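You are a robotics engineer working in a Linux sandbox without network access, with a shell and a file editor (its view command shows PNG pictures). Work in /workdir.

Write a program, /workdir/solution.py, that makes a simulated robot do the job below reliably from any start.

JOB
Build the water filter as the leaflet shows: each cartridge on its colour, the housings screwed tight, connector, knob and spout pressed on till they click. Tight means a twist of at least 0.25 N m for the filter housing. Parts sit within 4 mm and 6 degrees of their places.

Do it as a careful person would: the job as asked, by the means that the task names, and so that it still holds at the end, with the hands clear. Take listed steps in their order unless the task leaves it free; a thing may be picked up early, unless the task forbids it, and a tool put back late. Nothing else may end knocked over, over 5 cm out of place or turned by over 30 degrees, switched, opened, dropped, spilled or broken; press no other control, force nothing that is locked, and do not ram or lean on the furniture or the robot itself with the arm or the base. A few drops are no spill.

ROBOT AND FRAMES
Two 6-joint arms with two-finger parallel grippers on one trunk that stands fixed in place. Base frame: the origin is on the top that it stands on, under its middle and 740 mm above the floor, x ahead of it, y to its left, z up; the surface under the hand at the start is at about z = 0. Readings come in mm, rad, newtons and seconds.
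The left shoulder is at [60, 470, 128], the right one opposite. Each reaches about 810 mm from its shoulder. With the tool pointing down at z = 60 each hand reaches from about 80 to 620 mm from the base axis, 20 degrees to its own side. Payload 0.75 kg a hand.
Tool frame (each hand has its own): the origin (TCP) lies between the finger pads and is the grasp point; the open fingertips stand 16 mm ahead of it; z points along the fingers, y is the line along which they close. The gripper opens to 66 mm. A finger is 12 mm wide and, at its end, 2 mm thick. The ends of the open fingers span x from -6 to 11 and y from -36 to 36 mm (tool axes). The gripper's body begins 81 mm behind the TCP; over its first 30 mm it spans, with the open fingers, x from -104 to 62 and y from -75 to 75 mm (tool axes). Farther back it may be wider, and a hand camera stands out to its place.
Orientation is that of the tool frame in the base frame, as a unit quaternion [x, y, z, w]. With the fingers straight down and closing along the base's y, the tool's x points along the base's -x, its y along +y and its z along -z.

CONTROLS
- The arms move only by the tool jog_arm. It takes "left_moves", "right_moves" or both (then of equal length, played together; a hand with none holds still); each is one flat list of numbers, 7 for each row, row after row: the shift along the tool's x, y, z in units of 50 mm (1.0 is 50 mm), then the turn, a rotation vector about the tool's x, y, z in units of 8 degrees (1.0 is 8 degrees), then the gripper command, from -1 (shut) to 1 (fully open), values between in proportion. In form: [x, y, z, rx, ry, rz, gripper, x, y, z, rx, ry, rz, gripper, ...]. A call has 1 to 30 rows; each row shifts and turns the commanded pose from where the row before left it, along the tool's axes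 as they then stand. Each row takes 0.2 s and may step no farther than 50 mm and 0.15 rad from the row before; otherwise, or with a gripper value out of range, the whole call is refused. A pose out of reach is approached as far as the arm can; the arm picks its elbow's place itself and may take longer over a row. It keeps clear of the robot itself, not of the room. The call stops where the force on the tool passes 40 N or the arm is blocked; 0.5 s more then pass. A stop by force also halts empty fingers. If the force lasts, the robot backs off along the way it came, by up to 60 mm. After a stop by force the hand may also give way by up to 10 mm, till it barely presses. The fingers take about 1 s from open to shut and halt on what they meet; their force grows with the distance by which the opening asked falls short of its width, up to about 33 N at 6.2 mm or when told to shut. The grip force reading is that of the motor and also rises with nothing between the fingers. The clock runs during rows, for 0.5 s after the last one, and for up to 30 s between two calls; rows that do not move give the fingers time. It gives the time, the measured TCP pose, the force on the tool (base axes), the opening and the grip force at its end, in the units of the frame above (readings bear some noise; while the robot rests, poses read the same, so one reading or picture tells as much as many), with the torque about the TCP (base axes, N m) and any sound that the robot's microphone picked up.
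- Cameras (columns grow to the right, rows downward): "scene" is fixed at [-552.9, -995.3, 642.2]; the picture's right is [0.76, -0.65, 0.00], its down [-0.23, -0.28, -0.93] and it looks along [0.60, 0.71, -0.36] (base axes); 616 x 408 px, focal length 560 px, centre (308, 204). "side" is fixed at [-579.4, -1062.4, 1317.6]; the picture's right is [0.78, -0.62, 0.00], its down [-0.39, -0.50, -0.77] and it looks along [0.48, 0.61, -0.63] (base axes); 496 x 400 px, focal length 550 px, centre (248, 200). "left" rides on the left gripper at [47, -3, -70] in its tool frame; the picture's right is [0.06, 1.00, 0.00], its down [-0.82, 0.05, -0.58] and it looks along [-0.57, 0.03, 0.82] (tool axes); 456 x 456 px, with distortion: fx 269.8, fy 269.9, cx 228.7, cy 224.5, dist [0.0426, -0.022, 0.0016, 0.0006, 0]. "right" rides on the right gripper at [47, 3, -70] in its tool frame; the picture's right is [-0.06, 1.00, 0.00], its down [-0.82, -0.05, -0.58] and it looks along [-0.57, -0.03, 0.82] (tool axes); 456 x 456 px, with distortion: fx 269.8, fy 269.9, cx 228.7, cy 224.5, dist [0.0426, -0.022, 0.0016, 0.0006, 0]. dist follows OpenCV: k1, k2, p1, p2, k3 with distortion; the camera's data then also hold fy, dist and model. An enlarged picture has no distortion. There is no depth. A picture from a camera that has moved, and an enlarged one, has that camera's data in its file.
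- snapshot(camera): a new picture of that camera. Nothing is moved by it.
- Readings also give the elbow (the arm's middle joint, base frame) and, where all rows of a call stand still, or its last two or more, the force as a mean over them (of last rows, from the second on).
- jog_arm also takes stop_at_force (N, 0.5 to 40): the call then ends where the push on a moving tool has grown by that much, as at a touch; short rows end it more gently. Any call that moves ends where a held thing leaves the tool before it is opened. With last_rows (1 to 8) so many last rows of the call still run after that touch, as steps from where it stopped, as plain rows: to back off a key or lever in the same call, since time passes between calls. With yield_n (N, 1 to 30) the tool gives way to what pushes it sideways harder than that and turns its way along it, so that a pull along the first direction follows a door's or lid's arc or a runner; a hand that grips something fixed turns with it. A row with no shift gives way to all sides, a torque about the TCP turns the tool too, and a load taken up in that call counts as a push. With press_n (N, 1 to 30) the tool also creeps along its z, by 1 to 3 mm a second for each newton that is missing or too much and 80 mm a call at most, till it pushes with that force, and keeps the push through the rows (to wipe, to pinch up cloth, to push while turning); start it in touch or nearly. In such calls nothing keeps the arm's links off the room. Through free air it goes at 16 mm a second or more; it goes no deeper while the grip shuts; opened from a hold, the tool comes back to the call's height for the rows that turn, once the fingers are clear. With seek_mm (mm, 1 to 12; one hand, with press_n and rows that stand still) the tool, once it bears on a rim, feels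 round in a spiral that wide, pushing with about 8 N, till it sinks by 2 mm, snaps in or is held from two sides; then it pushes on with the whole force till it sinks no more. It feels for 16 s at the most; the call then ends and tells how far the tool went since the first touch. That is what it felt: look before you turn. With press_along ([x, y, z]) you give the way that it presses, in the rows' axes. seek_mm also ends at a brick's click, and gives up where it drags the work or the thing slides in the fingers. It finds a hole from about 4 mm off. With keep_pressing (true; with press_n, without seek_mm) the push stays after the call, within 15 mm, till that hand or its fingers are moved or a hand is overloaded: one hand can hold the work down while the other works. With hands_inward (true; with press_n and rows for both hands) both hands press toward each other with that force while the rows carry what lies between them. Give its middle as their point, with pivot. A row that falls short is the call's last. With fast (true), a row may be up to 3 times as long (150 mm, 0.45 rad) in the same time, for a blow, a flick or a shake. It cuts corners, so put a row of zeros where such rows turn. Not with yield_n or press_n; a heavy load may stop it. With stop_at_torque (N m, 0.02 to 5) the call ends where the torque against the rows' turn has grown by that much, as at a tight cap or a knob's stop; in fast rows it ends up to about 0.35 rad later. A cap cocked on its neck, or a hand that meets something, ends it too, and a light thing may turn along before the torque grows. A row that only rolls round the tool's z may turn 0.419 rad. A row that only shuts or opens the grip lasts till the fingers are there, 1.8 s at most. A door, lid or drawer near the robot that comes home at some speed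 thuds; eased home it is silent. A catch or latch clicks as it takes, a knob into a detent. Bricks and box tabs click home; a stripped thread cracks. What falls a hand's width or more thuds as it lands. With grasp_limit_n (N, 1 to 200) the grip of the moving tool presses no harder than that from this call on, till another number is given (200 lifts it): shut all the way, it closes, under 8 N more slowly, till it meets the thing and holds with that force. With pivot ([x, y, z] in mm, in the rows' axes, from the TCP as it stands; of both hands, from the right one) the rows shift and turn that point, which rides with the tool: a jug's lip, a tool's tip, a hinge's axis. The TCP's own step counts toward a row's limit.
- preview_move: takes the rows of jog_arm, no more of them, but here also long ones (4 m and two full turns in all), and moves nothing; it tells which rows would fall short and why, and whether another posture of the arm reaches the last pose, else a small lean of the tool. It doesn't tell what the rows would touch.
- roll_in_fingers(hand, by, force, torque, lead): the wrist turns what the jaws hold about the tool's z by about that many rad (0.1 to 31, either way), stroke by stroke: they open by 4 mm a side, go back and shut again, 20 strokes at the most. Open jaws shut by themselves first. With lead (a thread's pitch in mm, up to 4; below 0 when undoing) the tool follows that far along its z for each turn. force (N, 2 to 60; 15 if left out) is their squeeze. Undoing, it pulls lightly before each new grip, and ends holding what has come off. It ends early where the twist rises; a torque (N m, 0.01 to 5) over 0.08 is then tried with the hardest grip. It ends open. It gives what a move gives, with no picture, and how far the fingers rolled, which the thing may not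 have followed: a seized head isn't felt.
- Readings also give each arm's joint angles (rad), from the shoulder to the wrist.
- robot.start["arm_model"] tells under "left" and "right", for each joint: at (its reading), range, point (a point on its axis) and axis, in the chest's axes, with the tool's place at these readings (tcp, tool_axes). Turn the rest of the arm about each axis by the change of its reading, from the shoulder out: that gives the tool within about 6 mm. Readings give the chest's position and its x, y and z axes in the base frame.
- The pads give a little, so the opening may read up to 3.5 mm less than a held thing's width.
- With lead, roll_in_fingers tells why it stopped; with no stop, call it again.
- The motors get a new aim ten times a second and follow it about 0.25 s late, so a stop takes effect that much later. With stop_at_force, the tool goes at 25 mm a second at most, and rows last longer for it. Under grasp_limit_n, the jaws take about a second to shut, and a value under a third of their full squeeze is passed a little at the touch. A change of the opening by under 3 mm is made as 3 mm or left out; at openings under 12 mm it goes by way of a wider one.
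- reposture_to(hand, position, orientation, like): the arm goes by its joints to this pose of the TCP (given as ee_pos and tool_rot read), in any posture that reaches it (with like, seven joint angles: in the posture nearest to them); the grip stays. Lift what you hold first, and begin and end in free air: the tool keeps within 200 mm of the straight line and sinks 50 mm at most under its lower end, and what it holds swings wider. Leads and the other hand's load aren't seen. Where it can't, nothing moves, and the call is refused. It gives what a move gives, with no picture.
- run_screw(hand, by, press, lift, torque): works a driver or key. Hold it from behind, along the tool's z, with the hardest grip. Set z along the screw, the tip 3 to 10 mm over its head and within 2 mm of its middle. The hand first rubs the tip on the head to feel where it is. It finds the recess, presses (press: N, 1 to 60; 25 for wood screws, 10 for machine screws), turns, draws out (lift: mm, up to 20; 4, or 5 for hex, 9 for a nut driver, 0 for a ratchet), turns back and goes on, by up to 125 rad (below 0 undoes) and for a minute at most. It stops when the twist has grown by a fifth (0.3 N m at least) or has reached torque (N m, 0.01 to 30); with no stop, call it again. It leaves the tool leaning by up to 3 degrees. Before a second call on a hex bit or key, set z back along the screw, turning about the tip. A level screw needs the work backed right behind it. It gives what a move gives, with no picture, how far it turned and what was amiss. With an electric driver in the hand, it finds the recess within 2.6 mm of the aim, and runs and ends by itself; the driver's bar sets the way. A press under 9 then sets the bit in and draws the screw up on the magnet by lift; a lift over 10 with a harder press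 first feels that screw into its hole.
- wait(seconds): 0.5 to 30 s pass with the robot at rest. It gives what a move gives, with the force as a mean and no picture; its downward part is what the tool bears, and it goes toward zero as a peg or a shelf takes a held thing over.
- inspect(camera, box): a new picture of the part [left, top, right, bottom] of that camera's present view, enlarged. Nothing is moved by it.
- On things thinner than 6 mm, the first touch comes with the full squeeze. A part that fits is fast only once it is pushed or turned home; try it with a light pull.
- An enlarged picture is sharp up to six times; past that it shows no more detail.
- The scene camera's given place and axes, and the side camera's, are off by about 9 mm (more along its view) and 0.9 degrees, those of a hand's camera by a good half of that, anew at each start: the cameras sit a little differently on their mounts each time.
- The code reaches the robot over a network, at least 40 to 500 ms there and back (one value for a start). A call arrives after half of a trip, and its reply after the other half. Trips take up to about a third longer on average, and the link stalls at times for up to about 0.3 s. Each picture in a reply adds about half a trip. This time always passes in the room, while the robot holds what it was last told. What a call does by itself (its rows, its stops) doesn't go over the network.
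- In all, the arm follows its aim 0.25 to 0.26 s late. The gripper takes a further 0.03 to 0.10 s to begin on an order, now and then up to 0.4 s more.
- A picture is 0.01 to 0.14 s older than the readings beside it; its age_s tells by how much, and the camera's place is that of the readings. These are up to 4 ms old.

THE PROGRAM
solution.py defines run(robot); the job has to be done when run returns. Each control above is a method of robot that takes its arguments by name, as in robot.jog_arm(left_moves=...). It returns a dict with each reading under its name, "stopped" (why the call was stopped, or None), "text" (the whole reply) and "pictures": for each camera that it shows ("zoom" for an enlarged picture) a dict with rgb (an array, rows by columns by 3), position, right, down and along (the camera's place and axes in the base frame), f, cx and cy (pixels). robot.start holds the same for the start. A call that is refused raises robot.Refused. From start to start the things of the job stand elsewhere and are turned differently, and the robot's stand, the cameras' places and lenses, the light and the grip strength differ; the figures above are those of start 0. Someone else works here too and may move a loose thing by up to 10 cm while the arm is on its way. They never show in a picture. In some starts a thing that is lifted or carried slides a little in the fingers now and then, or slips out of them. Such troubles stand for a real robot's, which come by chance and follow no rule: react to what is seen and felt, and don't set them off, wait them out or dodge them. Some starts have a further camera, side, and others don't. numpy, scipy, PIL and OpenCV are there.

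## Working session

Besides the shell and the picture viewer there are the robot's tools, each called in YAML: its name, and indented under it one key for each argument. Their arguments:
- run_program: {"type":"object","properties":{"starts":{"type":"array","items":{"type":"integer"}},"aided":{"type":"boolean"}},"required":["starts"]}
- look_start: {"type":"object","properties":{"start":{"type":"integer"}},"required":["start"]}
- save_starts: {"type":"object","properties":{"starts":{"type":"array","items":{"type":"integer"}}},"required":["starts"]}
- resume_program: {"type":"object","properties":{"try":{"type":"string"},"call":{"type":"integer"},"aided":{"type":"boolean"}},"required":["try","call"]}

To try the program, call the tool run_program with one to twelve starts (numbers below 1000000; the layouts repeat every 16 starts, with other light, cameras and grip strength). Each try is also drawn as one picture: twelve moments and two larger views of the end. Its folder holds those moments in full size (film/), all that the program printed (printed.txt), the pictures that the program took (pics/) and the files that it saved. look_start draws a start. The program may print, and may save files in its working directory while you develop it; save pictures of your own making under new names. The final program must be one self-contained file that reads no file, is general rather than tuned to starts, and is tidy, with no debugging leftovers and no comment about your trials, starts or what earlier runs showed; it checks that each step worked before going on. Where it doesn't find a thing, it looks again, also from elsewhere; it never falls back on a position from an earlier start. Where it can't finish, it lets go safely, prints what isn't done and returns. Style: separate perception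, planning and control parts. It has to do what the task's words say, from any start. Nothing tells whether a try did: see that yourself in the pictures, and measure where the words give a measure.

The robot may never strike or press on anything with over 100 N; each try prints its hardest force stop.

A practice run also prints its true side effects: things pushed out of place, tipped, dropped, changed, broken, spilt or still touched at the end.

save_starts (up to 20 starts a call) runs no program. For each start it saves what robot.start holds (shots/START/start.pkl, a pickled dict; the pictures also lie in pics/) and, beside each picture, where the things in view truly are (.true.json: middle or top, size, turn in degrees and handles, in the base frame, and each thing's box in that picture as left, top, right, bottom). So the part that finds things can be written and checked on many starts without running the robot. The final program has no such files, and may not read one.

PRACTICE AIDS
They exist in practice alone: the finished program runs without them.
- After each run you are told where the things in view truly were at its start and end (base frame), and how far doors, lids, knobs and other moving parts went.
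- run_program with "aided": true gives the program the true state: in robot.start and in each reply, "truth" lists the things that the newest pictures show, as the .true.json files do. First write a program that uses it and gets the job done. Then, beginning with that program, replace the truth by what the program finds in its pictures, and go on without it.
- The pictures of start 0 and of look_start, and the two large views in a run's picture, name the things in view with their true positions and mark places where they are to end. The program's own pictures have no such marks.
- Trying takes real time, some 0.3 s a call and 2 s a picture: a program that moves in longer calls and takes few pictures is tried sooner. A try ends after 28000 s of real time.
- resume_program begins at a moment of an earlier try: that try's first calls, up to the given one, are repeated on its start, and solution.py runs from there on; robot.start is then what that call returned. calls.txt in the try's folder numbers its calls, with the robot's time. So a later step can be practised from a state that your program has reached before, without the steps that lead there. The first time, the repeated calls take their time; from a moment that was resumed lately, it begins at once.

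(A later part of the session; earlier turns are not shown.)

```bash
cd /workdir; cat src/e_calibration.py src/f_scene.py src/f_tracking.py
```

```text
# ======================================================================
# Perception: calibrating the arms on the filter base
# ======================================================================


class Calibration:
    """Finds the errors of both arms, and the base's place, from how the base appears to the hands."""

    def __init__(self, linkages):
        self.linkages = list(linkages)
        self.sightings = {linkage: [] for linkage in self.linkages}
        self.base = None

    def begin(self, views):
        """Find the base in the view that shows it best, and then in the others."""
        sightings = []
        for view in views:
            fit = spot_base(view)
            sightings.append((fit.merit * min(fit.count / 140, 1), view, fit))
            if sightings[-1][0] > 0.55:
                break
        merit, best_view, fit = max(sightings, key=lambda sighting: sighting[0])
        if merit < 0.3:
            raise Trouble("the base isn't to be seen")
        self.base = fit.pose
        self.add(best_view, fit)
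        for view in views:
            if view is not best_view:
                self.use(view)

    def use(self, view):
        """Improve the calibration by the view, if that shows the base clearly."""
        view.locate()
        if view.shows(view.project(carry(self.base, SLAB_TOP * UP))):
            fit = spot_base(view, self.base)
            if fit.score > 0.6 and fit.likeness > 0.35 and fit.count > 80:
                self.add(view, fit)

    def add(self, view, fit):
        into_camera = np.kron(np.eye(2), view.from_world[:3, :3])
        covariance = np.linalg.inv(into_camera @ fit.information @ into_camera.T + slack(50, 20))
        covariance += np.linalg.inv(slack(0.2, 0.06))
        weights = np.linalg.cholesky(np.linalg.inv(covariance)).T
        self.sightings[view.linkage].append((view.joints, view.from_world @ fit.pose, weights))
        self.solve()

    def misfits(self, linkage, base):
        joints, seen, weights = map(np.array, zip(*self.sightings[linkage]))
        predicted = inverse(linkage.true_tool(joints) @ linkage.camera_mount()) @ base
        turns = turn_vector(predicted[:, :3, :3] @ seen[:, :3, :3].transpose(0, 2, 1))
        return np.einsum("nij,nj->ni", weights, np.c_[predicted[:, :3, 3] - seen[:, :3, 3], turns])

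    def solve(self):
        arms = [linkage for linkage in self.linkages if self.sightings[linkage]]

        def residuals(x):
            self.base = flat(x[0], x[1], x[2] * DEG)
            out = [x[3:]]
            for linkage, errors in zip(arms, x[3:].reshape(len(arms), -1)):
                linkage.errors = linkage.EXPECTED + errors * linkage.SPREAD
                misfit = self.misfits(linkage, self.base)
                out.append((misfit / (1 + (misfit ** 2).sum(1, keepdims=True) / 20) ** 0.4).ravel())
            return np.concatenate(out)

        start = [self.base[:2, 3], [heading(self.base) / DEG]] + [(k.errors - k.EXPECTED) / k.SPREAD for k in arms]
        residuals(least_squares(residuals, np.concatenate(start), ftol=1e-3, max_nfev=12).x)


# ======================================================================
# Perception: what stands where
# ======================================================================

# Kinds that look alike are sought together. The plainest come first, and hide from the later ones.
SEARCH_ORDER = [[RING], [BOARD], [HOLDER], list(CARTRIDGES.values()), [HOUSING], [CONNECTOR], [KNOB]]
LEAST_MERIT = {RING: 0.18, BOARD: 0.2, HOLDER: 0.2, HOUSING: 0.16, CONNECTOR: 0.18, KNOB: 0.38, SPOUT: 0.2,
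               BASE: 0.3, **{kind: 0.4 for kind in CARTRIDGES.values()}}
WALL = block([715, -1200, 0], [900, 1200, 1200], WHITE)
AROUND_POLE = tube(54, 0, 150, BLACK)


@dataclass(eq=False)
class Thing:
    kind: Kind
    pose: np.ndarray

    @property
    def shape(self):
        return placed(self.kind.shape, self.pose)

    @property
    def hull(self):
        return placed(self.kind.hull, self.pose)

    @property
    def middle(self):
        return carry(self.pose, self.kind.middle)


def unexplored(low, high):
    """Room for whatever may stand on the table between these values of y."""
    return [block([-60, low, 0], [760, high, 175], BLACK), block([440, low, 0], [760, high, 280], BLACK)]


class Scene:
    """The things on the table. Mounted parts count as part of the base."""

    def __init__(self):
        self.base = Thing(BASE, None)
        self.things = []
        self.mounted = {}
        self.fences = unexplored(-1000, 1000)

    def of_kind(self, kind):
        return [thing for thing in self.things if thing.kind is kind]

    def missing(self, kind):
        count = len(self.of_kind(kind)) + sum(step.kind is kind for step in self.mounted)
        return (3 if kind in (RING, HOUSING) else 1) - count

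    def shapes(self, *without):
        return FURNITURE + [s for thing in self.things if thing not in without for s in thing.shape]

    def hulls(self, *without):
        return FURNITURE + [s for thing in self.things if thing not in without for s in thing.hull]

    def obstacles(self, *without):
        return self.hulls(*without) + self.fences + [WALL, AROUND_POLE]

    def mount(self, step, height):
        """Note that the step's part sits at that height on the base, or with None that it doesn't."""
        self.mounted.pop(step, None)
        if height is not None:
            self.mounted[step] = Thing(step.kind, step.pose(height))
        parts = self.mounted.values()
        self.base.kind = replace(BASE, shape=BASE.shape + [s for part in parts for s in part.shape],
                                 hull=BASE.hull + [s for part in parts for s in part.hull])

    def accept(self, found):
        """Add those of the (kind, fit) pairs that are clear enough, still missing and not inside another thing."""
        old, new = self.hulls(), []
        for kind, fit in sorted(found, key=lambda pair: -pair[1].merit):
            points = carry(fit.pose, surface_points(kind.hull))
            has_room = distance_to(old, points).min() > -4 and distance_to(new, points).min() > 5
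            has_room &= all(np.linalg.norm(other.middle - points.mean(0)) > 18 for other in self.of_kind(kind))
            if fit.merit > LEAST_MERIT[kind] and self.missing(kind) > 0 and has_room:
                self.things.append(Thing(kind, fit.pose))
                new += self.things[-1].hull
        return bool(new)

    def seek(self, kinds, views, region=WHOLE_TABLE):
        if SPOUT in kinds and self.missing(SPOUT) > 0:
            self.seek_spout_in_holder(views)
        while any(self.missing(kind) > 0 for kind in kinds):
            carriers = self.of_kind(BOARD) if RING in kinds else self.of_kind(RING) if BOARD in kinds else []
            found = [(kind, fit) for kind in kinds if self.missing(kind) > 0 for fit in
                     candidates(kind, views, self.shapes(), self.hulls(*carriers), region)]
            if not self.accept(found):
                break

    def seek_spout_in_holder(self, views):
        for holder in self.of_kind(HOLDER):
            places = [holder.pose @ about(2, side) @ SPOUT_IN_HOLDER for side in (0, np.pi)]
            fits = []
            for place, yaw in itertools.product(places, np.arange(0, 360, 15) * DEG):
                guess = place @ about(2, yaw) @ about(1, 2 * DEG)
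                best_views = views_of(SPOUT, guess, views, self.shapes(), 4)
                fits.append(fit_shape(best_views, SPOUT.shape, guess, slack(2, (2, 2, 10)), self.shapes(), (5, 3, 1.5)))
            best = max(fits, key=lambda fit: fit.score)
            if best.score > 0.4:
                self.things.append(Thing(SPOUT, best.pose))

    def seek_leaflet(self, views):
        fits = [judge(LEAFLET, views_of(LEAFLET, guess, views, [], 6), guess, slack((25, 25, 1), (0.5, 0.5, 4)),
                      self.shapes(), (20, 14, 10, 7, 4, 2)) for guess in
                guesses(LEAFLET_FOOT, LEAFLET_FOOT.rests[0], views, np.array([[380, -450], [650, 450]]), self.hulls(), 4)]
        best = max(fits, key=lambda fit: fit.merit, default=Fit(None))
        if best.score > 0.5:
            self.things.append(Thing(LEAFLET, best.pose))

    def explore(self, views):
        """Find what is still missing, but for the spout, which takes a closer look."""
        if not self.of_kind(LEAFLET):
            self.seek_leaflet(views)
        for kinds in SEARCH_ORDER:
            self.seek(kinds, views)

    def fence_off(self):
        """Keep the arms off the table to both sides of the job's things."""
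        ys = [thing.middle[1] for thing in self.things]
        right, left = min(min(ys), -250), max(max(ys), 400)
        self.fences = [block([170, -1000, 0], [760, right - 100, 32], BLACK), block([-60, left + 100, 0], [760, 1000, 32], BLACK),
                       *placed(unexplored(-1000, right - 230), shift(230)), *unexplored(left + 230, 1000)]
        if not self.of_kind(LEAFLET):
            self.fences.append(block([500, -250, 0], [760, 400, 270], PAPER))


# ======================================================================
# Perception: following things from close by
# ======================================================================

FAR_OFF, NEARBY, CLOSE = (20, 14, 10, 7, 4, 2, 1.5), (10, 7, 4, 2, 1.5), (5, 3, 2, 1.5, 1)


@dataclass(eq=False)
class Load:
    """A part in the fingers, with its pose in the tool's frame."""
    kind: Kind
    grip: Grip
    pose: np.ndarray
    was_pushed: bool = False


def aligned(kind, frame, like):
    """The pose of a round thing, turned about its own axis to be most like the other."""
    if not kind.is_round:
        return frame
    r = frame[:3, :3].T @ like[:3, :3]
    return frame @ about(2, np.arctan2(r[1, 0] - r[0, 1], r[0, 0] + r[1, 1]))


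def local_slack(kind, frame, shift_mm):
    """How far a resting thing may seem from the pose to an arm that sees it from a new posture."""
    upright_and_round = kind.is_round and abs(frame[2, 2]) > 0.9
    tilt = 2.0 if kind is SPOUT else 0.6
    return slack((shift_mm, shift_mm, min(shift_mm, 2.5)), (tilt, tilt, 0.01 if upright_and_round else shift_mm),
                 pivot=frame[:3, :3] @ kind.middle)


def end_for_end(kind, frame):
    return frame @ shift(*kind.middle) @ about(0, np.pi) @ shift(*-kind.middle)


def against_the_light(kind):
    """The kind with white parts that may be darker than the table."""
    return replace(kind, shape=[replace(s, colour=IVORY) if s.colour == WHITE else s for s in kind.shape])


def track(scene, thing, view, is_close):
    """Update the thing's pose from a view of it; False if it isn't about where it was."""
    kind, others = thing.kind, scene.shapes(thing)

    def fit_from(start, shift_mm, reaches, look=kind):
        return judge(look, [view], start, local_slack(kind, start, shift_mm), others, reaches)

    search = (2, CLOSE) if is_close else (7, FAR_OFF)
    near = fit_from(thing.pose, *search)
    if near.score < 0.4:
        near = max(near, fit_from(thing.pose, *search, against_the_light(kind)), key=lambda fit: fit.score)
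    if kind in (HOUSING, CONNECTOR):
        turned = fit_from(end_for_end(kind, near.pose), 4, NEARBY)
        near = turned if turned.merit > near.merit + 0.03 and turned.score > near.score else near
    # Edges that are found where they were expected tell enough, even where shadows spoil the colours.
    fits = [replace(near, likeness=max(near.likeness, 0.4))]
    if not is_close and kind is not SPOUT:
        fits += [fit_from(guess, 7, NEARBY) for rest in kind.rests for guess in guesses(
            kind, rest, [view], thing.middle[:2] + [[-35], [35]], scene.hulls(thing, *scene.of_kind(BOARD)), 1)]
    best = max(fits, key=lambda fit: fit.merit + 0.03 * (fit is fits[0]))
    if best.merit < 0.8 * LEAST_MERIT[kind] or best.score < 0.3:
        return False
    thing.pose = aligned(kind, best.pose, thing.pose)
    return True


def fit_seat(scene, view, seat, others, reaches):
    """Fit the base to a view of one of its seats."""
    base = scene.base
    prior = slack(2, 0.4, pivot=seat - base.pose[:3, 3]) + keep_depth(view, seat, base.pose, 0.2)
    return judge(base.kind, [view], base.pose, prior, others, reaches)


def fit_slid_base(scene, view, seat, others):
    """Fit the base to a view of one of its seats, after it has been pushed a little way over the table."""
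    base = scene.base
    prior = slack((8, 8, 0.3), (0.2, 0.2, 2), pivot=seat - base.pose[:3, 3])
    starts = [base.pose] + [shift(*way) @ base.pose for way in circle(7, 0, 6)]
    return max((judge(base.kind, [view], start, prior, others, NEARBY) for start in starts), key=lambda fit: fit.merit)


def around_base(scene, tool, load):
    """All that may hide the base or lie behind it."""
    return scene.shapes(scene.base) + (placed(load.kind.shape, tool @ load.pose) if load else [])


def track_base(scene, view, load, seat=None):
    """Update the base's pose from a view past the load, or a close one of a seat; False if it isn't about where it was."""
    base, others = scene.base, around_base(scene, view.tool, load)
    if seat is not None:
        fit = fit_seat(scene, view, seat, others, CLOSE)
        if fit.score < 0.4:
            fit = fit_slid_base(scene, view, seat, others)
    else:
        level = flat(*base.pose[:2, 3], heading(base.pose))
        fit = max((judge(base.kind, [view], level, slack((8, 8, 3), (0.7, 0.7, 2)), others, reaches)
                   for reaches in (FAR_OFF, NEARBY)), key=lambda fit: fit.score)
    if fit.score < (0.5 if seat is None else 0.4) or fit.score < 0.65 and fit.likeness < 0.3:
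        return False
    base.pose = fit.pose
    return True


def refind_base(scene, view, load):
    """Update the pose of a base that may have been moved; False if the view doesn't show it."""
    base, others = scene.base, around_base(scene, view.tool, load)
    starts = [flat(*base.pose[:2, 3], heading(base.pose))] + guesses(
        BASE, BASE.rests[0], [view], base.pose[:2, 3] + [[-130], [130]], FURNITURE, 3)
    best = max((judge(base.kind, [view], start, slack((15, 15, 3), (0.7, 0.7, 6)), others, FAR_OFF) for start in starts),
               key=lambda fit: fit.merit)
    if best.score < 0.55 or best.likeness < 0.35:
        return False
    base.pose = best.pose
    return True


def fit_load(scene, views, tool, load, scale, reaches, angle=0, slide=0, twist=0, more=0):
    """Fit a held part, starting from where it is if it has swung about the fingers' closing line, slid and twisted."""
    pads = carry(load.grip.tool, PADS)
    middle = carry(load.pose, pads)
    guess = tool @ shift(*middle) @ about(1, angle * DEG) @ shift(*-middle) @ load.pose @ flat(0, 0, twist * DEG, slide)
    turns = np.array([4, 5, 3] if load.kind is RING else [1.5, 5, 1.5 if load.kind.is_round else 4])
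    prior = slack(scale * np.array([3, 1.5, 3]), scale * turns, tool[:3, :3], guess[:3, :3] @ (pads - slide * UP))
    return fit_shape(views, load.kind.shape, guess, prior + more, scene.shapes(), reaches)


def track_load(scene, view, load):
    """Update how the part sits in the fingers from a view of the hand that holds it.

    Its distance from the camera is hard to see, and is kept unless the part is seen to have moved.
    """
    fit_from = functools.partial(fit_load, scene, [view], view.tool, load)
    pads, held = carry(load.grip.tool, PADS), view.tool @ load.pose
    best = kept = fit_from(0.3, CLOSE, more=keep_depth(view, held[:3, 3], held, 0.08))

    def rating(fit):
        return fit.score * min(fit.count / max(kept.count, 1), 1)

    moved, tilted = np.linalg.norm(carry(kept.pose, pads) - carry(held, pads)), angle_between(kept.pose[:3, 2], held[:3, 2])
    # The fluted outline of the knob fits many a wrong tilt better than the right one.
    if load.kind is KNOB:
        best = kept if kept.score > 0.3 else fit_from(1.5, NEARBY, more=slack(50, 0.5))
    elif load.was_pushed or kept.score < 0.5 or moved > 1.5 or tilted > 3 * DEG:
        fits = [fit_from(1, NEARBY, slide=slide) for slide in np.arange(0, 0.18 * load.kind.size, 5.0)]
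        free = max(fits + [fit_from(1.5, FAR_OFF, angle) for angle in (0, -12, 12, -25, 25)], key=rating)
        best = free if rating(free) > rating(kept) + 0.08 else kept
    if best.score < 0.38:
        return False
    load.pose = inverse(view.tool) @ best.pose
    return True


def witness_load(scene, views, tool, load, seat):
    """Update how the part sits in the fingers from views of the other hand, which are lined up on the seat."""
    for view in views:
        view.clear &= covered(view, placed(hand_hull(load.grip.width), tool)) == 0
        fit = fit_seat(scene, view, seat, around_base(scene, tool, load), NEARBY)
        if fit.score > 0.45:
            view.move(scene.base.pose @ inverse(fit.pose))
    trial = replace(load)
    for change, amounts in (("angle", (0, -3, 3, -6, 6, -10, 10, -15, 15, -21, 21)), ("twist", (0, -5, 5, -11, 11, -18, 18)),
                            ("slide", (0, -5, 5, 10, 15))):
        fits = [fit_load(scene, views, tool, trial, 1, NEARBY, **{change: amount}) for amount in amounts]
        best = max(fits, key=lambda fit: fit.score + 0.02 * (fit is fits[0]))
        trial.pose = inverse(tool) @ best.pose
    if best.score < 0.45 or best.count < 50:
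        return False
    load.pose = trial.pose
    return True


def seated_pose(scene, step, views, height):
    """Where the step's part is, in the frame of its seat at that height; None if it isn't about there."""
    seat, kind = scene.base.pose @ step.pose(height), step.kind
    starts = [np.eye(4), shift(z=step.mouth - height)]
    if kind is RING:
        askew = [shift(z=8) @ about(1, -16 * DEG), shift(-7, 0, 12) @ about(1, -25 * DEG)]
        starts += [about(2, angle) @ frame @ about(2, -angle) for frame in askew for angle in np.arange(6) * 60 * DEG]
    fits = [judge(kind, views, seat @ start, slack((2, 2, 4), (4, 4, 0.01 if kind.is_round else 6), seat[:3, :3]),
                  scene.shapes(), NEARBY) for start in starts]
    best = max(fits, key=lambda fit: fit.merit + 0.03 * (fit is fits[0]))
    return inverse(seat) @ best.pose if best.score > 0.47 and best.likeness > 0.25 else None


def is_seated(offset):
    if offset is None:
        return False
    return np.hypot(*offset[:2, 3]) < 3.5 and -6 < offset[2, 3] < 3.2 and angle_between(offset[:3, 2], UP) < 5 * DEG


def hangs_on_collar(offset):
    return offset is not None and np.hypot(*offset[:2, 3]) < 8
```

```bash
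cd /workdir; grep -a -n -B12 -A25 "SVD" runs/059_start102/trace.txt | cut -c1-260 | head -120; cat dev/log.py | head -150
```

```text
214-      214 adv2.0 left6.9 off1.1 tw0.3 push0(3) lag-5.2 lat2 w5.1
215-      215 adv2.0 left3.9 off0.3 tw0.2 push-0(2) lag-6.2 lat0 w5.1
216-      216 adv2.0 left1.1 off0.4 tw0.2 push-0(3) lag-7.0 lat2 w5.1
217-      217 adv1.5 left0.9 off0.3 tw0.2 push-2(0) lag-5.7 lat7 w5.1
218-      218 adv1.5 left0.5 off0.4 tw0.3 push-1(1) lag-4.6 lat6 w5.1
219-!   enter True left 0.5 push -1 call 218
220-  > let_go 218
221-      220 adv8.0 left79.9 off0.9 tw0.4 push-11(3) lag7.8 lat10 w23.0
222-      221 adv12.1 left68.8 off1.1 tw0.4 push-11(3) lag8.8 lat9 w23.0
223-      222 adv20.9 left44.8 off1.0 tw0.3 push0(4) lag5.7 lat1 w23.0
224-      223 adv40.2 left4.9 off2.4 tw0.2 push-0(3) lag6.1 lat1 w23.0
225-      224 adv4.9 left-1.1 off0.9 tw0.3 push-2(1) lag5.0 lat5 w23.0
226:! TROUBLE sealing ring: SVD did not converge call 225
227-  > recover 225
228:! TROUBLE sealing ring: SVD did not converge call 227
229-  > recover 227
230:! TROUBLE sealing ring: SVD did not converge call 229
231-  > recover 229
232:! TROUBLE sealing ring: SVD did not converge call 231
233-  > recover 231
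234:! TROUBLE sealing ring: SVD did not converge call 233
235-  > recover 233
236-   view #45 vs reading [0.44, 0.22, 0.11]
237-   track_base #45 True 0.67/0.84/137 d[-0.2  0.8 -0.1] r[0.  0.  0.1] at [313.4  48.4  29. ] TRUE [312.  49.  29.] y-94 t0 z[0.0, 58.0]
238-!   seated #45 False 0.85 vs 0.85 [ 0.3 -0.7  4.8] [-5.9 -3.4 -0. ] TRUE [308. -16.  44.] y27 t12 z[35.0, 52.0]
239-   view #46 vs reading [-0.2, -0.13, -0.14]
240-   track_base #46 True 0.80/0.76/250 0.80/0.76/250 d[ 0.8 -1.   0. ] r[-0.  -0.3 -0.1] at [314.   47.4  29. ] TRUE [312.  49.  29.] y-94 t0 z[0.0, 58.0]
241-!   seated #45 False 0.83 vs 0.82 [ 0.2 -0.5  6.2] [-11.5  -7.    0. ] TRUE [308. -16.  44.] y27 t12 z[35.0, 52.0]
242-  > press_ring 238
243-   view #47 vs reading [-0.05, 0.01, 0.09]
244-   track_base #47 True 0.90/0.68/191 0.86/0.69/186 d[-0.5  1.  -0.1] r[0.2 0.2 0.1] at [313.6  48.2  28.9] TRUE [312.  49.  29.] y-94 t0 z[0.0, 58.0]
245-      241 adv12.0 left55.2 off1.5 tw0.4 push-11(3) lag-3.1 lat2 w52.0
246-      242 adv12.0 left42.7 off0.5 tw0.3 push-12(2) lag-3.6 lat2 w52.0
247-      243 adv5.9 left37.7 off0.6 tw0.3 push0(3) lag-2.7 lat0 w52.0
248-      244 adv3.2 left33.0 off0.5 tw0.3 push-0(2) lag-4.2 lat0 w52.0
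249-      245 adv1.5 left31.0 off0.5 tw0.3 push-0(2) lag-4.7 lat1 w52.0
250-   view #48 vs reading [-0.02, 0.19, 0.49]
251-   track_base #48 True 0.82/0.68/166 d[-0.5  0.1  0. ] r[-0.   0.2  0.1] at [313.3  48.4  28.9] TRUE [312.  49.  29.] y-94 t0 z[0.0, 58.0]
252-      247 adv3.0 left27.6 off2.2 tw0.5 push-2(0) lag-5.1 lat5 w52.0
253-      248 adv2.0 left24.5 off1.9 tw0.6 push-2(-0) lag-6.2 lat8 w52.0
254-      249 adv0.0 left22.3 off0.9 tw0.4 push-1(-1) lag-8.5 lat6 w52.0
255-      250 adv0.0 left22.8 off0.2 tw0.4 push-1(-0) lag-8.0 lat7 w52.0
256-      251 adv2.0 left22.9 off0.8 tw0.3 push1(1) lag-5.9 lat2 w52.0
257-      252 adv2.0 left22.4 off2.6 tw0.6 push3(3) lag-4.4 lat4 w52.0
258-      253 adv2.0 left19.4 off1.2 tw0.3 push1(1) lag-5.4 lat6 w52.0
259-      254 adv2.0 left16.9 off0.8 tw0.2 push2(3) lag-5.9 lat8 w52.0


# ---------------- practice only: logging, checkpoints
import pickle, time, base64, traceback
np.set_printoptions(precision=1, suppress=True, linewidth=250)
T0 = time.time()
DEV = dict(calls=0, truth={}, trace=open('trace.txt', 'w'), views=[], last=None, pics=0, t=0)
import builtins
OUT = builtins.print
def note(*a): OUT(*a, file=DEV['trace'], flush=True)
def say(*a): note('!', *a)
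def print(*a): say('TROUBLE', *a, 'call', DEV['calls']); OUT(str(a[0])[:70])
class Counting:
    def __init__(s, r): s.r = r; s.start = r.start; s.Refused = r.Refused
    def __getattr__(s, name):
        f = getattr(s.r, name)
        def call(**kw):
            DEV['calls'] += 1
            try: rep = f(**kw)
            except s.r.Refused as e: say('REFUSED', name, str(e)[:200]); raise
            DEV['t'] = rep.get('t', DEV['t']); DEV['last'] = rep
            if rep.get('pictures'): DEV['truth'] = rep.get('truth') or []; DEV['pics'] += 1
            if rep.get('stopped'): say('  STOPPED', name, rep['stopped'], 'call', DEV['calls'])
            if rep.get('heard'): say('  HEARD', rep['heard'], 'call', DEV['calls'])
            if name == 'roll_in_fingers': say('  rolled', rep.get('fingers rolled'), rep.get('strokes'))
            return rep
        return call
def truth_near(name, p):
    t = [x for x in DEV['truth'] if x['name'] == name]
    return min(t, key=lambda x: np.linalg.norm(np.array(x['centre']) - p)) if t else None
def tstr(name, p):
    t = truth_near(name, p)
    return '' if not t else 'TRUE %s y%.0f t%s z%s' % (np.array(t['centre']), t['yaw'], t['tilt'], t['foot_top_z'])
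_as_view = Arm.as_view
def as_view(self, p):
    v = _as_view(self, p); v.number = len(DEV['views']); note('   view #%d vs reading %s' % (v.number, np.round(inverse(self.tool)[:3, :3] @ difference(v.tool, self.tool)[:3], 2).tolist()))
    DEV['views'].append(dict(side=self.side, pic={k: (cv2.imencode('.png', np.ascontiguousarray(p[k]))[1] if k == 'rgb' else p[k]) for k in p}, joints=v.joints, opening=v.opening, call=DEV['calls'], truth=DEV['truth']))
    return v
Arm.as_view = as_view
def scene_state(S):
    return dict(things=[(t.kind.name, t.pose.copy()) for t in S.things], mounted=[(STEPS.index(k), t.pose[2, 3]) for k, t in S.mounted.items()],
                fences=[(s.frame, s.half) for s in S.fences])
def load_state(l): return l and (l.kind.name, l.grip.tool, l.grip.width, l.pose.copy())
def fitstr(): return ' '.join('%.2f/%.2f/%d' % (f.score, f.likeness, f.count) for f in DEV['fits'][:7])
def wrap_tracker(name):
    fn = globals()[name]
    def w(scene, *a):
        DEV['fits'] = []
        view = a[1] if name == 'track' else a[0]
        obj = a[0] if name == 'track' else a[1] if name == 'track_load' else scene.base
        before = obj.pose.copy()
        DEV['views'][view.number].setdefault('uses', []).append((name, scene_state(scene), scene.things.index(obj) if name == 'track' else load_state(a[1]), a[2] if len(a) > 2 else None))
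        r = fn(scene, *a)
        d = difference(obj.pose, before)
        p = view.tool @ obj.pose if name == 'track_load' else obj.pose
        mid = carry(p, obj.kind.middle if 'base' not in name else [0, 0, 29])
        (note if r else say)('   %s #%d %s %s d%s r%s at %s %s' % (name, view.number, r, fitstr(), d[:3], d[3:] / DEG, mid, tstr(obj.kind.name, mid)))
        return r
    globals()[name] = w
for _n in ('track', 'track_base', 'track_load', 'refind_base'): wrap_tracker(_n)
_witness_load = witness_load
def witness_load(scene, views, tool, load, seat):
    DEV['fits'] = []; before = tool @ load.pose
    DEV['views'][views[0].number]['witness'] = ([v.number for v in views], scene_state(scene), tool, load_state(load), seat)
    r = _witness_load(scene, views, tool, load, seat); p = tool @ load.pose; d = difference(p, before); mid = carry(p, load.kind.middle)
    say('  witness %s %s base %s best %.2f/%d d%s r%s yaw %.1f base yaw %.1f tilt %.1f %s' % ([v.number for v in views], r, ' '.join('%.2f/%d' % (f.score, f.count) for f in DEV['fits'][:len(views)]),
        max(f.score for f in DEV['fits'][-5:]), DEV['fits'][-5].count, d[:3], d[3:] / DEG, wrap(heading(p) + np.pi / 2) / DEG, heading(scene.base.pose) / DEG, angle_between(p[:3, 2], UP) / DEG, tstr(load.kind.name, mid)))
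    return r
_seated_pose = seated_pose
def seated_pose(scene, step, views, height):
    if not views: return _seated_pose(scene, step, views, height)
    DEV['views'][views[0].number].setdefault('uses', []).append(('seated', scene_state(scene), STEPS.index(step), height)); DEV['fits'] = []
    o = _seated_pose(scene, step, views, height); p = carry(scene.base.pose @ step.pose(height), step.kind.middle)
    m = [f.merit for f in DEV['fits']]
    say('  seated #%d %s %.2f vs %.2f' % (views[0].number, is_seated(o), m[0], max(m[1:])), *(() if o is None else (o[:3, 3], turn_vector(o[:3, :3]) / DEG)), tstr(step.kind.name, p))
    return o
_fit_shape = fit_shape
def fit_shape(*a, **k):
    f = _fit_shape(*a, **k); DEV.setdefault('fits', []).append(f); return f
_roll = Arm.roll
def roll(self, to, pace, **k):
    try: _roll(self, to, pace, **k)
    finally: note('      %d roll to %.2f pace %.2f q6 %.2f twist %.2f f%s at %s w%.1f' % (DEV['calls'], to, pace, self.joints[5], -np.array(DEV['last'][self.side + '_wrist_torque']) @ self.tool[:3, 2], self.force, self.tool[:3, 3], self.opening))
Arm.roll = roll
_step = Stroke.step
def step_(self, advance, is_guided=False):
    try: _step(self, advance, is_guided)
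    finally:
        a = self.arm; f = a.force; lat = self.force + self.along * self.push
        lag = (carry(a.linkage.true_tool(a.aim), self.point) - carry(a.tool, self.point)) @ self.along
        note('      %d adv%.1f left%.1f off%.1f tw%.1f push%.0f(%.0f) lag%.1f lat%.0f w%.1f' % (DEV['calls'], advance, self.left, np.linalg.norm(self.aside), np.linalg.norm(difference(self.goal, a.tool)[3:]) / DEG, self.push, -f @ self.along, lag, np.linalg.norm(lat), a.opening))
Stroke.step = step_
def wrap_method(cls, name):
    fn = getattr(cls, name)
    def w(self, *a, **k):
        note('  >', name, DEV['calls'])
        r = fn(self, *a, **k)
        if name == 'pick': say('  picked w%.1f grip %.1f' % (self.arm.opening, DEV['last'][self.arm.side + '_gripper_force']))
        if name == 'enter': say('  enter', r, 'left %.1f push %.0f' % (a[1].left, a[1].push), 'call', DEV['calls'])
        return r
    setattr(cls, name, w)
for _n in ('approach', 'pass_on', 'pick', 'hover', 'let_go', 'press_ring', 'set_down', 'insert', 'enter', 'tighten', 'straighten', 'recover'): wrap_method(Job, _n)
_plan_step = plan_step
def plan_step(linkages, scene, step, things, failures):
    tr = _plan_step(linkages, scene, step, things, failures)
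    if not np.isfinite(tr.cost): say(' plan NONE', [t.middle for t in things]); return tr
    say(' plan %s at %s %s slope %.0f cost %.1f' % (step.kind.name, tr.thing.middle[:2].round(), 'LR'[linkages.index(tr.linkage)], np.degrees(np.arcsin(-tr.grip.tool[2, 2])), tr.cost),
        'f' * int(tr.grip.tool[2, 0] > .01), 'PASS' * len(tr.passes), '' if tr.table_pose is None else 'STAGE %s up %.0f' % (tr.table_pose[:3, 3], tr.table_pose[2, 2]))
    return tr
KINDS = {k.name: k for k in [BASE, RING, BOARD, HOLDER, HOUSING, CONNECTOR, KNOB, SPOUT, LEAFLET, *CARTRIDGES.values()]}
def save(job, index):
    c = job.cell
    st = dict(index=index, calls=DEV['calls'], scene=scene_state(c.scene), arm=c.arms.index(job.arm), parked=[a in c.parked for a in c.arms],
              arms=[dict(errors=a.linkage.errors, mount=a.linkage.mount, aim=a.aim, known=a.aim_is_known, jaws=a.jaws) for a in c.arms])
    pickle.dump(st, open('ck%02d.pkl' % index, 'wb'))
def restore(job, st):
    c = job.cell; S = c.scene
    for a, d, p in zip(c.arms, st['arms'], st['parked']):
        a.linkage.errors, a.linkage.mount, a.linkage.calibrated = d['errors'], d['mount'], True
        a.aim, a.aim_is_known, a.jaws = d['aim'], d['known'], d['jaws']; a.mounts = [d['mount']] * 30
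        if p: c.parked.add(a)
    for n, p in st['scene']['things']:
        if n == BASE.name: S.base.pose = p; S.things.append(S.base)
        else: S.things.append(Thing(KINDS[n], p))
    for k, (n, p) in enumerate(st['scene']['mounted']): S.mount(STEPS[k], p[2, 3]) if isinstance(n, str) else S.mount(STEPS[n], p)
    S.fences = [Solid(f, h, BLACK) for f, h in st['scene']['fences']]
    job.arm = c.arms[st['arm']]; DEV['calls'] += st['calls']
def dev_run(robot, checkpoint=None, steps=None):
    robot = Counting(robot); job = None
    try:
        if checkpoint: robot.start = robot.wait(seconds=0.5)
        job = Job(robot); first = 0
        if checkpoint:
            st = pickle.loads(base64.b64decode(checkpoint)); restore(job, st); first = st['index']
        else:
            job.cell.survey(); S = job.scene
            say('surveyed %.0fs' % (time.time() - T0), 'missing', [k.name for k in KINDS.values() if k is not BASE and S.missing(k) > 0], 'base', S.base.pose[:2, 3], round(heading(S.base.pose) / DEG))
        for i in (steps if steps is not None else range(first, len(STEPS))):
            save(job, i); say('STEP %d call %d t %.0f real %.0f' % (i, DEV['calls'], DEV['t'], time.time() - T0))
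            job.do(STEPS[i])
        save(job, i + 1); say('END call %d t %.0f real %.0f' % (DEV['calls'], DEV['t'], time.time() - T0))
        OUT('DONE', 'calls', DEV['calls'], 'real %.0f' % (time.time() - T0))
    except Trouble as e:
        say('GIVEN UP', e); OUT('GIVEN UP', e, 'call', DEV['calls'])
    except Exception:
        say('call', DEV['calls'], traceback.format_exc()); OUT(traceback.format_exc()[-300:])
    try: job.finish()
    except Exception: say('call', DEV['calls'], traceback.format_exc()); OUT(traceback.format_exc()[-300:])
    try:
        robot.snapshot(camera='scene'); T = DEV['truth']; b = [x for x in T if x['name'] == BASE.name][0]
```

```bash
cd /workdir; cat src/g_planning.py
```

```text
# ======================================================================
# Planning
# ======================================================================

STANDOFF, LIFT, HOVER = 85.0, 45.0, 25.0
AZIMUTHS = about(2, np.arange(24) * 15 * DEG)


def surface_balls(solids):
    """Balls (x, y, z, radius) that fill out round solids."""
    balls = []
    for s in solids:
        radius = min(s.radius, s.half[2], 9.0)
        for z in np.linspace(-1, 1, 2 + int(s.half[2] / 10)) * (s.half[2] - radius):
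            centres = circle(s.radius - radius, z, 1 + int((s.radius - radius) / 2))
            balls.append(np.c_[carry(s.frame, centres), np.full(len(centres), radius)])
    return np.vstack(balls)


def clearances(linkage, joints, balls, obstacles):
    """How far the forearm, and the balls that ride with the tool, stay from the obstacles and the table."""
    _, elbow, forearm, _, tool = (linkage.footing() @ link for link in linkage.links(linkage.true_joints(joints)))
    along = np.linspace(0.15, 1, 6)[:, None]
    arm = elbow[..., None, :3, 3] * (1 - along) + forearm[..., None, :3, 3] * along
    centres = np.concatenate([carry(tool, balls[:, :3]), arm], -2)
    radii = np.r_[balls[:, 3], np.full(len(along), 36.0)]
    gaps = (distance_to(obstacles, centres, 85.0) - radii).min(-1)
    guard = (distance_to(GUARDED, carry(linkage.forward(joints), balls[:, :3]), 85.0) - balls[:, 3]).min(-1)
    return np.minimum(gaps, guard), (centres[..., 2] - radii).min(-1)


def arm_hull(linkage, joints):
    """Solids around a whole arm, for the other one to keep off."""
    _, elbow, forearm, _, tool = (linkage.footing() @ link for link in linkage.links(linkage.true_joints(joints)))
    return [rod(55, linkage.shoulder, elbow[:3, 3], BLACK), rod(45, elbow[:3, 3], forearm[:3, 3], BLACK),
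            *placed(hand_hull(), tool)]


def posture_costs(linkage, tools, way, balls, obstacles, least=-2.0):
    """Cost of moving straight between each tool pose and that pose shifted by `way`; infinite if it can't be done."""
    path = np.repeat(tools[:, None], 4, 1)
    path[..., :3, 3] += np.array([0, 0.15, 0.5, 1])[:, None] * np.broadcast_to(way, (len(tools), 3))[:, None]
    joints = linkage.readings_for(path)
    margin = joint_margin(joints).min(1)
    sweep = np.nan_to_num(np.abs(np.diff(joints, axis=1))).max((1, 2))
    costs = np.full(len(tools), np.inf)
    able = (margin > 0.07) & (sweep < 0.6)
    if able.any():
        gap, floor = (c.min(1) for c in clearances(linkage, joints[able], balls, obstacles))
        cost = 2 * (np.maximum(0.35 - margin[able], 0) / 0.28) ** 2 + sweep[able]
        cost += (np.abs(joints[able, 0]) @ [0, 0, 0, 0.2, 0, 0.08]) ** 2 + 0.15 * np.maximum(joints[able, 0, 4] - 1.6, 0)
        cost += 3 * (np.maximum(12 - gap, 0) / 10) ** 2 + 0.5 * np.maximum(30 - gap, 0) / 30 + 3 * np.maximum(1 - gap, 0)
        costs[able] = np.where((gap > least) & (floor > 0.3), cost, np.inf)
    return costs


def jaw_opening(grip):
    return min(FULL_OPENING, grip.width + 18)


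def grip_costs(linkage, kind, part_poses, choices, obstacles, rise):
    """Cost of each grip (rows) on the part at each pose (columns).

    The open hand comes or goes along its fingers, and the part goes or comes straight up or down.
    """
    costs = []
    for grip in choices:
        balls = hand_balls(jaw_opening(grip))
        tools = part_poses @ grip.tool
        cost = posture_costs(linkage, tools, -STANDOFF * tools[:, :3, 2], balls, obstacles)
        able = np.isfinite(cost)
        cost[able] = (cost[able] + posture_costs(linkage, tools[able], rise * UP, balls, obstacles)) / 2
        costs.append(cost + 12 * np.abs(tools[:, 2, 1]))
    return np.array(costs)


@functools.cache
def fitting_grips(kind):
    """The grips at which the hand, on its way in, keeps off the part itself."""
    fitting = []
    for grip in kind.grips:
        balls = hand_balls(jaw_opening(grip))
        path = np.array([grip.tool @ shift(z=-back) for back in np.linspace(0, STANDOFF, 12)])
        gaps = distance_to(kind.hull, carry(path, balls[:, :3])) - balls[:, 3]
        if gaps.min() > 2 and gaps[:, balls[:, 3] > 0].min() > 6:
            fitting.append(grip)
    return fitting


@dataclass
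class Transfer:
    """How one arm takes a thing: the grip, turned about the part's axis, and what is done with it then.

    It may have to be put down at a pose on the table, or be passed from hand to hand. For each pass
    there are the costs, by arm and grip, of the rest of the way.
    """
    cost: float
    thing: Thing = None
    linkage: Linkage = None
    grip: Grip = None
    turn: np.ndarray = None
    table_pose: np.ndarray = None
    passes: tuple = ()


def turns_of(kind):
    return AZIMUTHS if kind.is_round else AZIMUTHS[:1]


def costs_at(linkages, kind, part_pose, obstacles, rise=LIFT):
    """Costs by arm, grip and turn about the part's axis."""
    return np.array([grip_costs(linkage, kind, part_pose @ turns_of(kind), fitting_grips(kind), obstacles, rise)
                     for linkage in linkages])


def best_transfer(linkages, thing, picks, places):
    """The cheapest way to take the thing, given the costs by arm, grip and turn at both ends."""
    choices = fitting_grips(thing.kind)
    totals = picks.min(2) + places.min(2) + [grip.cost for grip in choices]
    arm, grip = np.unravel_index(totals.argmin(), totals.shape)
    return Transfer(totals.min(), thing, linkages[arm], choices[grip], turns_of(thing.kind)[picks[arm, grip].argmin()])


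def free_spots(thing, obstacles, count=22):
    """Places on the table with much room around them, well apart."""
    spots = lattice(np.arange(110, 500, 15), np.arange(-440, 460, 15), 0)
    room = np.minimum(distance_to(obstacles, spots + 10 * UP, 130.0), distance_to(obstacles, spots + 110 * UP, 130.0))
    room -= 0.03 * np.linalg.norm(spots - [280, 0, 0], axis=1)
    chosen = []
    while len(chosen) < count and room.max() > 20:
        chosen.append(spots[room.argmax()])
        room[np.linalg.norm(spots - chosen[-1], axis=1) < 55] = 0
    return chosen


def table_costs(linkages, kind, part_poses, usable, obstacles):
    """Costs by arm, grip and pose of a part on the table, for the usable pairs of arm and grip."""
    costs = np.full((*usable.shape, len(part_poses)), np.inf)
    for arm, grip in np.argwhere(usable):
        costs[arm, grip] = grip_costs(linkages[arm], kind, part_poses, [fitting_grips(kind)[grip]], obstacles, LIFT)[0]
    return costs


def table_poses(thing, rest, obstacles):
    """Poses in that rest, by spot and heading, and what it costs that they are close to other things."""
    poses = np.array([shift(*spot) @ AZIMUTHS[::2] @ rest.pose for spot in free_spots(thing, obstacles)]).reshape(-1, 4, 4)
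    room = distance_to(obstacles, carry(poses, surface_points(thing.kind.hull))).min(-1, initial=60)
    return poses, np.where(room > 15, (60 - room) / 30, np.inf)


def staged_transfer(linkages, thing, picks, places, obstacles):
    """The cheapest way to put the thing down where one arm, with one grip, can take it to its goal."""
    best, kind = Transfer(np.inf), thing.kind
    grip_cost = np.array([grip.cost for grip in fitting_grips(kind)])
    first, second = picks.min(2) + grip_cost, places.min(2) + grip_cost
    for rest in kind.rests:
        if not rest.is_on_table or not np.isfinite(first).any() or not np.isfinite(second).any():
            continue
        poses, crowding = table_poses(thing, rest, obstacles)
        down, up = (table_costs(linkages, kind, poses, cost < cost.min() + 3, obstacles) for cost in (first, second))
        # From a roomy place there is always a way on, if only to yet another place.
        onward = np.minimum((up + second[..., None]).min((0, 1)), 15)
        if not rest.has_heading:
            onward = onward.reshape(-1, 12).min(1).repeat(12)
        down = down + onward + crowding + 3 + rest.has_heading
        transfer = best_transfer(linkages, thing, picks, down)
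        if transfer.cost < best.cost:
            arm, grip = linkages.index(transfer.linkage), fitting_grips(kind).index(transfer.grip)
            best = replace(transfer, table_pose=poses[down[arm, grip].argmin()])
    return best


@functools.cache
def pass_costs(kind):
    """Cost of passing the part from a hand with one grip (rows) to a hand with another (columns)."""
    choices = fitting_grips(kind)
    balls = hand_balls(max(map(jaw_opening, choices)))
    ways = np.array([[grip.tool @ shift(z=-back) for back in (0, STANDOFF / 2, STANDOFF)] for grip in choices])
    gaps = np.array([(distance_to(placed(hand_hull(), grip.tool), carry(ways, balls[:, :3]), 85.0) - balls[:, 3]).min((1, 2))
                     for grip in choices])
    gaps = np.minimum(gaps, gaps.T)
    return np.where(gaps > 10, 3 + np.maximum(35 - gaps, 0) / 10, np.inf) + [grip.cost for grip in choices]


def passed_transfers(linkages, thing, picks, places):
    """The cheapest ways to take the thing to its goal by passing it to the other hand, or there and back."""
    passes, onward = (), places.min(2)
    for _ in range(2):
        passes, onward = (onward, *passes), (pass_costs(thing.kind) + onward[::-1, None]).min(2)
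        yield replace(best_transfer(linkages, thing, picks, onward[..., None]), passes=passes)


def plan_meeting(linkages, giver, load, onward, obstacles):
    """The posture in which to hold the load out, and how the other arm takes it there."""
    kind, taker = load.kind, linkages[1 - linkages.index(giver)]
    choices = fitting_grips(kind)
    onward = onward[linkages.index(taker)] + pass_costs(kind)[choices.index(load.grip)]
    poses = np.array([shift(*place) @ about(0, lean * DEG) @ AZIMUTHS[::2] @ shift(*-kind.middle) for lean in (-45, 0, 45)
                      for place in lattice((230, 330), (-80, 0, 80), (140, 220))]).reshape(-1, 4, 4)
    poses = poses[distance_to(obstacles, carry(poses, surface_points(kind.hull))).min(1) > 30]
    give = grip_costs(giver, kind, poses, [replace(load.grip, tool=inverse(load.pose))], obstacles, 0)[0]
    poses, give, likely = poses[np.isfinite(give)], give[np.isfinite(give)], np.argsort(onward)[:8]
    if not len(poses):
        raise Trouble(f"the {kind.name} can't be held out")
    totals = grip_costs(taker, kind, poses, [choices[k] for k in likely], obstacles, 0) + give + onward[likely, None]
    options = []
    for row, column in zip(*np.unravel_index(np.argsort(totals, None)[:15], totals.shape)):
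        joints, grip = giver.readings_for(poses[column] @ inverse(load.pose)), choices[likely[row]]
        beside = grip_costs(taker, kind, poses[[column]], [grip], arm_hull(giver, joints), 0)[0, 0]
        options.append((joints, Transfer(totals[row, column] + beside, None, taker, grip, np.eye(4))))
    joints, transfer = min(options, key=lambda option: option[1].cost)
    if not np.isfinite(transfer.cost):
        raise Trouble(f"the {kind.name} can't be passed to the other hand")
    return joints, transfer


def stroke_of(step):
    return step.clear + HOVER - step.let_go


def sees_seat(linkage, step, grip, height):
    """Whether the camera has the mouth of the seat in view, with the part held at that height over it."""
    x, y, depth = carry(inverse(step.pose(height) @ grip.tool @ linkage.camera_mount()), (*step.at, step.mouth))
    return max(abs(x), abs(y)) < 0.76 * depth


def seating_cost(linkage, step, grip):
    """What it costs to push a part off its axis, or to have its seat out of view or behind the fingers."""
    is_off_axis = np.linalg.norm(carry(grip.tool, PADS)[:2]) > 15
    if not sees_seat(linkage, step, grip, step.clear + 15) or (step.clicks and is_off_axis):
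        return np.inf
    return 1.5 * (step.clicks and grip.tool[2, 0] > 0.55)


def plan_step(linkages, scene, step, things, failures):
    """Which of the things to take for the step and how: straight to the base, or by way of the table or the other hand.

    The transfers that have failed make their arm and grip dearer.
    """
    shunned = np.array([[[1.5 * sum(tried.linkage is linkage and tried.grip is grip for tried in failures)]
                         for grip in fitting_grips(step.kind)] for linkage in linkages])
    seating = [[seating_cost(linkages[0], step, grip)] for grip in fitting_grips(step.kind)]
    options = []
    for thing in things:
        obstacles = scene.obstacles(thing)
        places = costs_at(linkages, step.kind, scene.base.pose @ step.pose(step.let_go), obstacles, stroke_of(step))
        options.append((thing, costs_at(linkages, step.kind, thing.pose, obstacles) + shunned, places + seating))
    transfers = [best_transfer(linkages, *option) for option in options]
    if not step.kind.is_round:
        transfers += passed_transfers(linkages, *options[0])
    elif min(transfer.cost for transfer in transfers) > min(places.min() for _, _, places in options) + 4:
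        transfers += [staged_transfer(linkages, *option, scene.obstacles(option[0])) for option in options]
    return min(transfers, key=lambda transfer: transfer.cost)


def raised(linkage, joints, height):
    """The posture with the tool lifted to the height, and drawn in where the arm is too short for that."""
    _, _, forearm, _, tool = linkage.links(joints)
    wrist = forearm[:3, 3] - linkage.shoulder + max(height - tool[2, 3], 0) * UP
    wrist[2] = min(wrist[2], 520)
    wrist[:2] *= min(1.0, np.sqrt(592 ** 2 - wrist[2] ** 2) / np.hypot(*wrist[:2]))
    out = np.r_[linkage.reach(wrist + linkage.shoulder), joints[3:]]
    out[4] -= (out[1:3].sum() - joints[1:3].sum()) * np.cos(joints[3])
    return np.clip(out, JOINT_LOW + 0.05, JOINT_HIGH - 0.05)


def between(linkage, waypoints, most_mm, most_turn):
    """Postures along the straight legs between the waypoints, spaced within the limits; without the first."""
    postures = []
    for a, b in zip(waypoints, waypoints[1:]):
        fine = linkage.forward(np.linspace(a, b, 13))
        steps = np.array([difference(p, q) for p, q in zip(fine, fine[1:])])
        need = max(np.linalg.norm(steps[:, :3], axis=1).max() / most_mm,
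                   np.linalg.norm(steps[:, 3:], axis=1).max() / most_turn)
        postures += list(np.linspace(a, b, int(12 * need) + 2)[1:])
    return np.array(postures)


def way_out(linkage, joints, gaps_at):
    """Postures that lead from a narrow place towards free air."""
    steps = np.c_[lattice(*[(0, -0.025, 0.025)] * 3), np.zeros((27, 3))]
    way = [joints]
    while len(way) < 9 and gaps_at(way[-1]) < 30:
        options = np.clip(way[-1] + steps, JOINT_LOW + 0.03, JOINT_HIGH - 0.03)
        way.append(options[gaps_at(options).argmax()])
    return way


def routes_between(linkage, first, last):
    """Ways from the first waypoints to the last ones: straight, at several heights, and with the arm drawn in."""
    start, goal, heights = first[-1], last[0], (0, 150, 210, 280, 350, 420)
    middles = [[]] + [[raised(linkage, start, a), raised(linkage, goal, b)]
                      for a, b in itertools.product(heights, heights) if 0 < a + b and abs(a - b) < 160]
    drawn_in = [np.r_[q[0], -0.55, 1.6, 0, 1.9, q[5]] for q in (start, goal)]
    middles.append([raised(linkage, start, 300), *drawn_in, raised(linkage, goal, 300)])
    return [first + middle + last for middle in middles]


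def plan_route(linkage, start, goal, balls, obstacles):
    """Waypoints from one posture to another, over whatever stands between."""
    def gaps_at(postures):
        return np.minimum(*clearances(linkage, postures, balls, obstacles))

    needed = min(12.0, gaps_at(np.array([start, goal])).min() - 2)
    for first, last in (([start], [goal]), (way_out(linkage, start, gaps_at), way_out(linkage, goal, gaps_at)[::-1])):
        best, least = None, np.inf
        for route in routes_between(linkage, first, last):
            postures = between(linkage, route, 18, 0.14)
            gaps = gaps_at(postures)
            cost = len(postures) + (np.maximum(45 - gaps, 0) ** 2).sum() / 60
            if gaps.min() > needed and cost < least:
                best, least = route, cost
            if best is route and gaps.min() > 40:
                break
        if best is not None:
            return best
    raise Trouble("there is no free way for the arm")


def viewpoints(linkage, target, distances, elevations, balls, obstacles, rolls=(0,)):
    """Postures from which the camera sees the target past the fingers, with their costs and the camera's places."""
    bearing = np.arctan2(*(target - linkage.shoulder)[1::-1])
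    options = np.array(list(itertools.product(distances, elevations, np.arange(-120, 121, 20), rolls)), float)
    distance, (elevation, azimuth, roll) = options[:, 0], options[:, 1:].T * DEG
    sights = shift(*target) @ about(2, bearing + azimuth) @ about(1, np.pi / 2 + elevation) @ about(2, roll)
    sights[:, :3, 3] -= distance[:, None] * sights[:, :3, 2]
    tools = sights @ about(1, 19 * DEG) @ shift(*-linkage.camera_mount()[:3, 3])
    costs = posture_costs(linkage, tools, np.zeros(3), balls, obstacles, least=30)
    able = np.isfinite(costs) & (tools[:, 2, 3] > 70)
    return linkage.readings_for(tools[able]), costs[able], sights[able, :3, 3]


def spread_out(postures, count):
    """So many of the postures, as unlike as can be, in an order that saves travel."""
    scaled = postures * [2.5, 2, 2, 1.2, 1.5, 0.8]
    chosen = [np.linalg.norm(scaled - scaled.mean(0), axis=1).argmin()]
    while len(chosen) < min(count, len(postures)):
        chosen.append(np.linalg.norm(scaled[:, None] - scaled[chosen], axis=2).min(1).argmax())
    order = [chosen.pop(0)]
    while chosen:
        order.append(chosen.pop(np.linalg.norm(scaled[chosen] - scaled[order[-1]], axis=1).argmin()))
    return postures[order]


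def overhead_posture(linkage, x, y, yaw, height, lean):
    """The fingers down at that place, which is given for the left arm and mirrored for the right."""
    side = np.sign(linkage.shoulder[1])
    return linkage.readings_for(flat(x, side * y, side * yaw * DEG, height) @ about(1, (180 + lean) * DEG))


def parking_posture(linkage):
    return overhead_posture(linkage, 243, 640, 43, 330, 0)


def survey_postures(linkage):
    """Postures from which an arm's camera covers its half of the table."""
    places = [(240, 350, 90), (360, 350, 60), (300, 450, 0), (360, 250, -90), (240, 150, -120)]
    return [overhead_posture(linkage, *place, 320, 10) for place in places]


def calibration_postures(linkage, target, distances, obstacles):
    postures, costs, _ = viewpoints(linkage, target, distances, (40, 55, 70, 85), hand_balls(FULL_OPENING), obstacles,
                                    (-35, 0, 35))
    cheapest = np.argsort(costs)[:max(20, len(costs) // 2)]
    return spread_out(postures[cheapest], 8) if len(cheapest) else []


def looking_postures(linkage, points, distances, elevations, count, balls, obstacles, hiding):
    """So many easy postures with a free sight of the points, from different sides."""
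    postures, costs, eyes = viewpoints(linkage, points.mean(0), distances, elevations, balls, obstacles)
    if not len(postures):
        return []
    for point in points:
        between_them = placed([s for s in hiding if distance_to([s], point) > 0], shift(*-point))
        costs += 3 * (cast(between_them, unit(eyes - point))[0] < min(distances))
    chosen, sights = [], unit(eyes - points.mean(0))
    for _ in range(min(count, len(postures))):
        chosen.append(costs.argmin())
        costs += 5 * np.maximum(1 - angle_between(sights, sights[chosen[-1]]) / (50 * DEG), 0)
    return postures[chosen]


def best_turn(linkage, load, part_pose, obstacles, rise):
    """The part's pose, turned about its axis so that the hand that holds it is best off."""
    poses = part_pose @ turns_of(load.kind)
    for grip in (replace(load.grip, tool=inverse(load.pose)), load.grip):
        costs = grip_costs(linkage, load.kind, poses, [grip], obstacles, rise)[0]
        if np.isfinite(costs.min()):
            return poses[costs.argmin()]
    raise Trouble(f"the hand can't put the {load.kind.name} there")


def highest_hover(linkage, tool, heights, balls, obstacles):
    """The posture at the first of the heights over the tool pose from which it can be reached straight down."""
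    for height in heights:
        if np.isfinite(posture_costs(linkage, shift(z=heights[-1])[None] @ tool, (height - heights[-1]) * UP, balls, obstacles))[0]:
            break
    return linkage.readings_for(shift(z=height) @ tool)


def plan_put_away(linkage, load, tool, obstacles):
    """A pose on the table for the held part. If it can't be laid as it rests, it is leant as low as it goes."""
    thing, grip = Thing(load.kind, tool @ load.pose), replace(load.grip, tool=inverse(load.pose))
    ways = [[rest.pose for rest in load.kind.rests if rest.is_on_table]]
    ways += [about(0, np.array([lean, -lean]) * DEG) for lean in (60, 40, 20)] + [[pose(thing.pose[:3, :3], 0)]]
    fingers = carry(grip.tool, finger_points(jaw_opening(grip)))
    for way in ways:
        frames = [shift(z=-lowest_point(load.kind.hull, frame)) @ frame for frame in way]
        rests = [Rest(shift(z=np.clip(1 - carry(frame, fingers)[:, 2].min(), 0, 6)) @ frame, 0) for frame in frames]
        poses, crowding = map(np.concatenate, zip(*(table_poses(thing, rest, obstacles) for rest in rests)))
        costs = grip_costs(linkage, load.kind, poses, [grip], obstacles, LIFT)[0] + crowding
        if np.isfinite(costs).any():
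            return poses[costs.argmin()]
    raise Trouble(f"there is no room to put the {load.kind.name} down")


def plan_from_above(linkages, tools, opening, obstacles):
    """The arm that has most room at these poses of its tool, and the best of them."""
    options = []
    for linkage in linkages:
        costs = posture_costs(linkage, tools, 45 * UP, hand_balls(opening), obstacles) + 6 * (1 + tools[:, 2, 2])
        options.append((np.minimum(costs, 20).mean(), costs.min(), linkage, tools[costs.argmin()]))
    _, cost, linkage, tool = min(options, key=lambda option: option[0])
    if not np.isfinite(cost):
        raise Trouble("no hand can get at it from above")
    return linkage, tool
```

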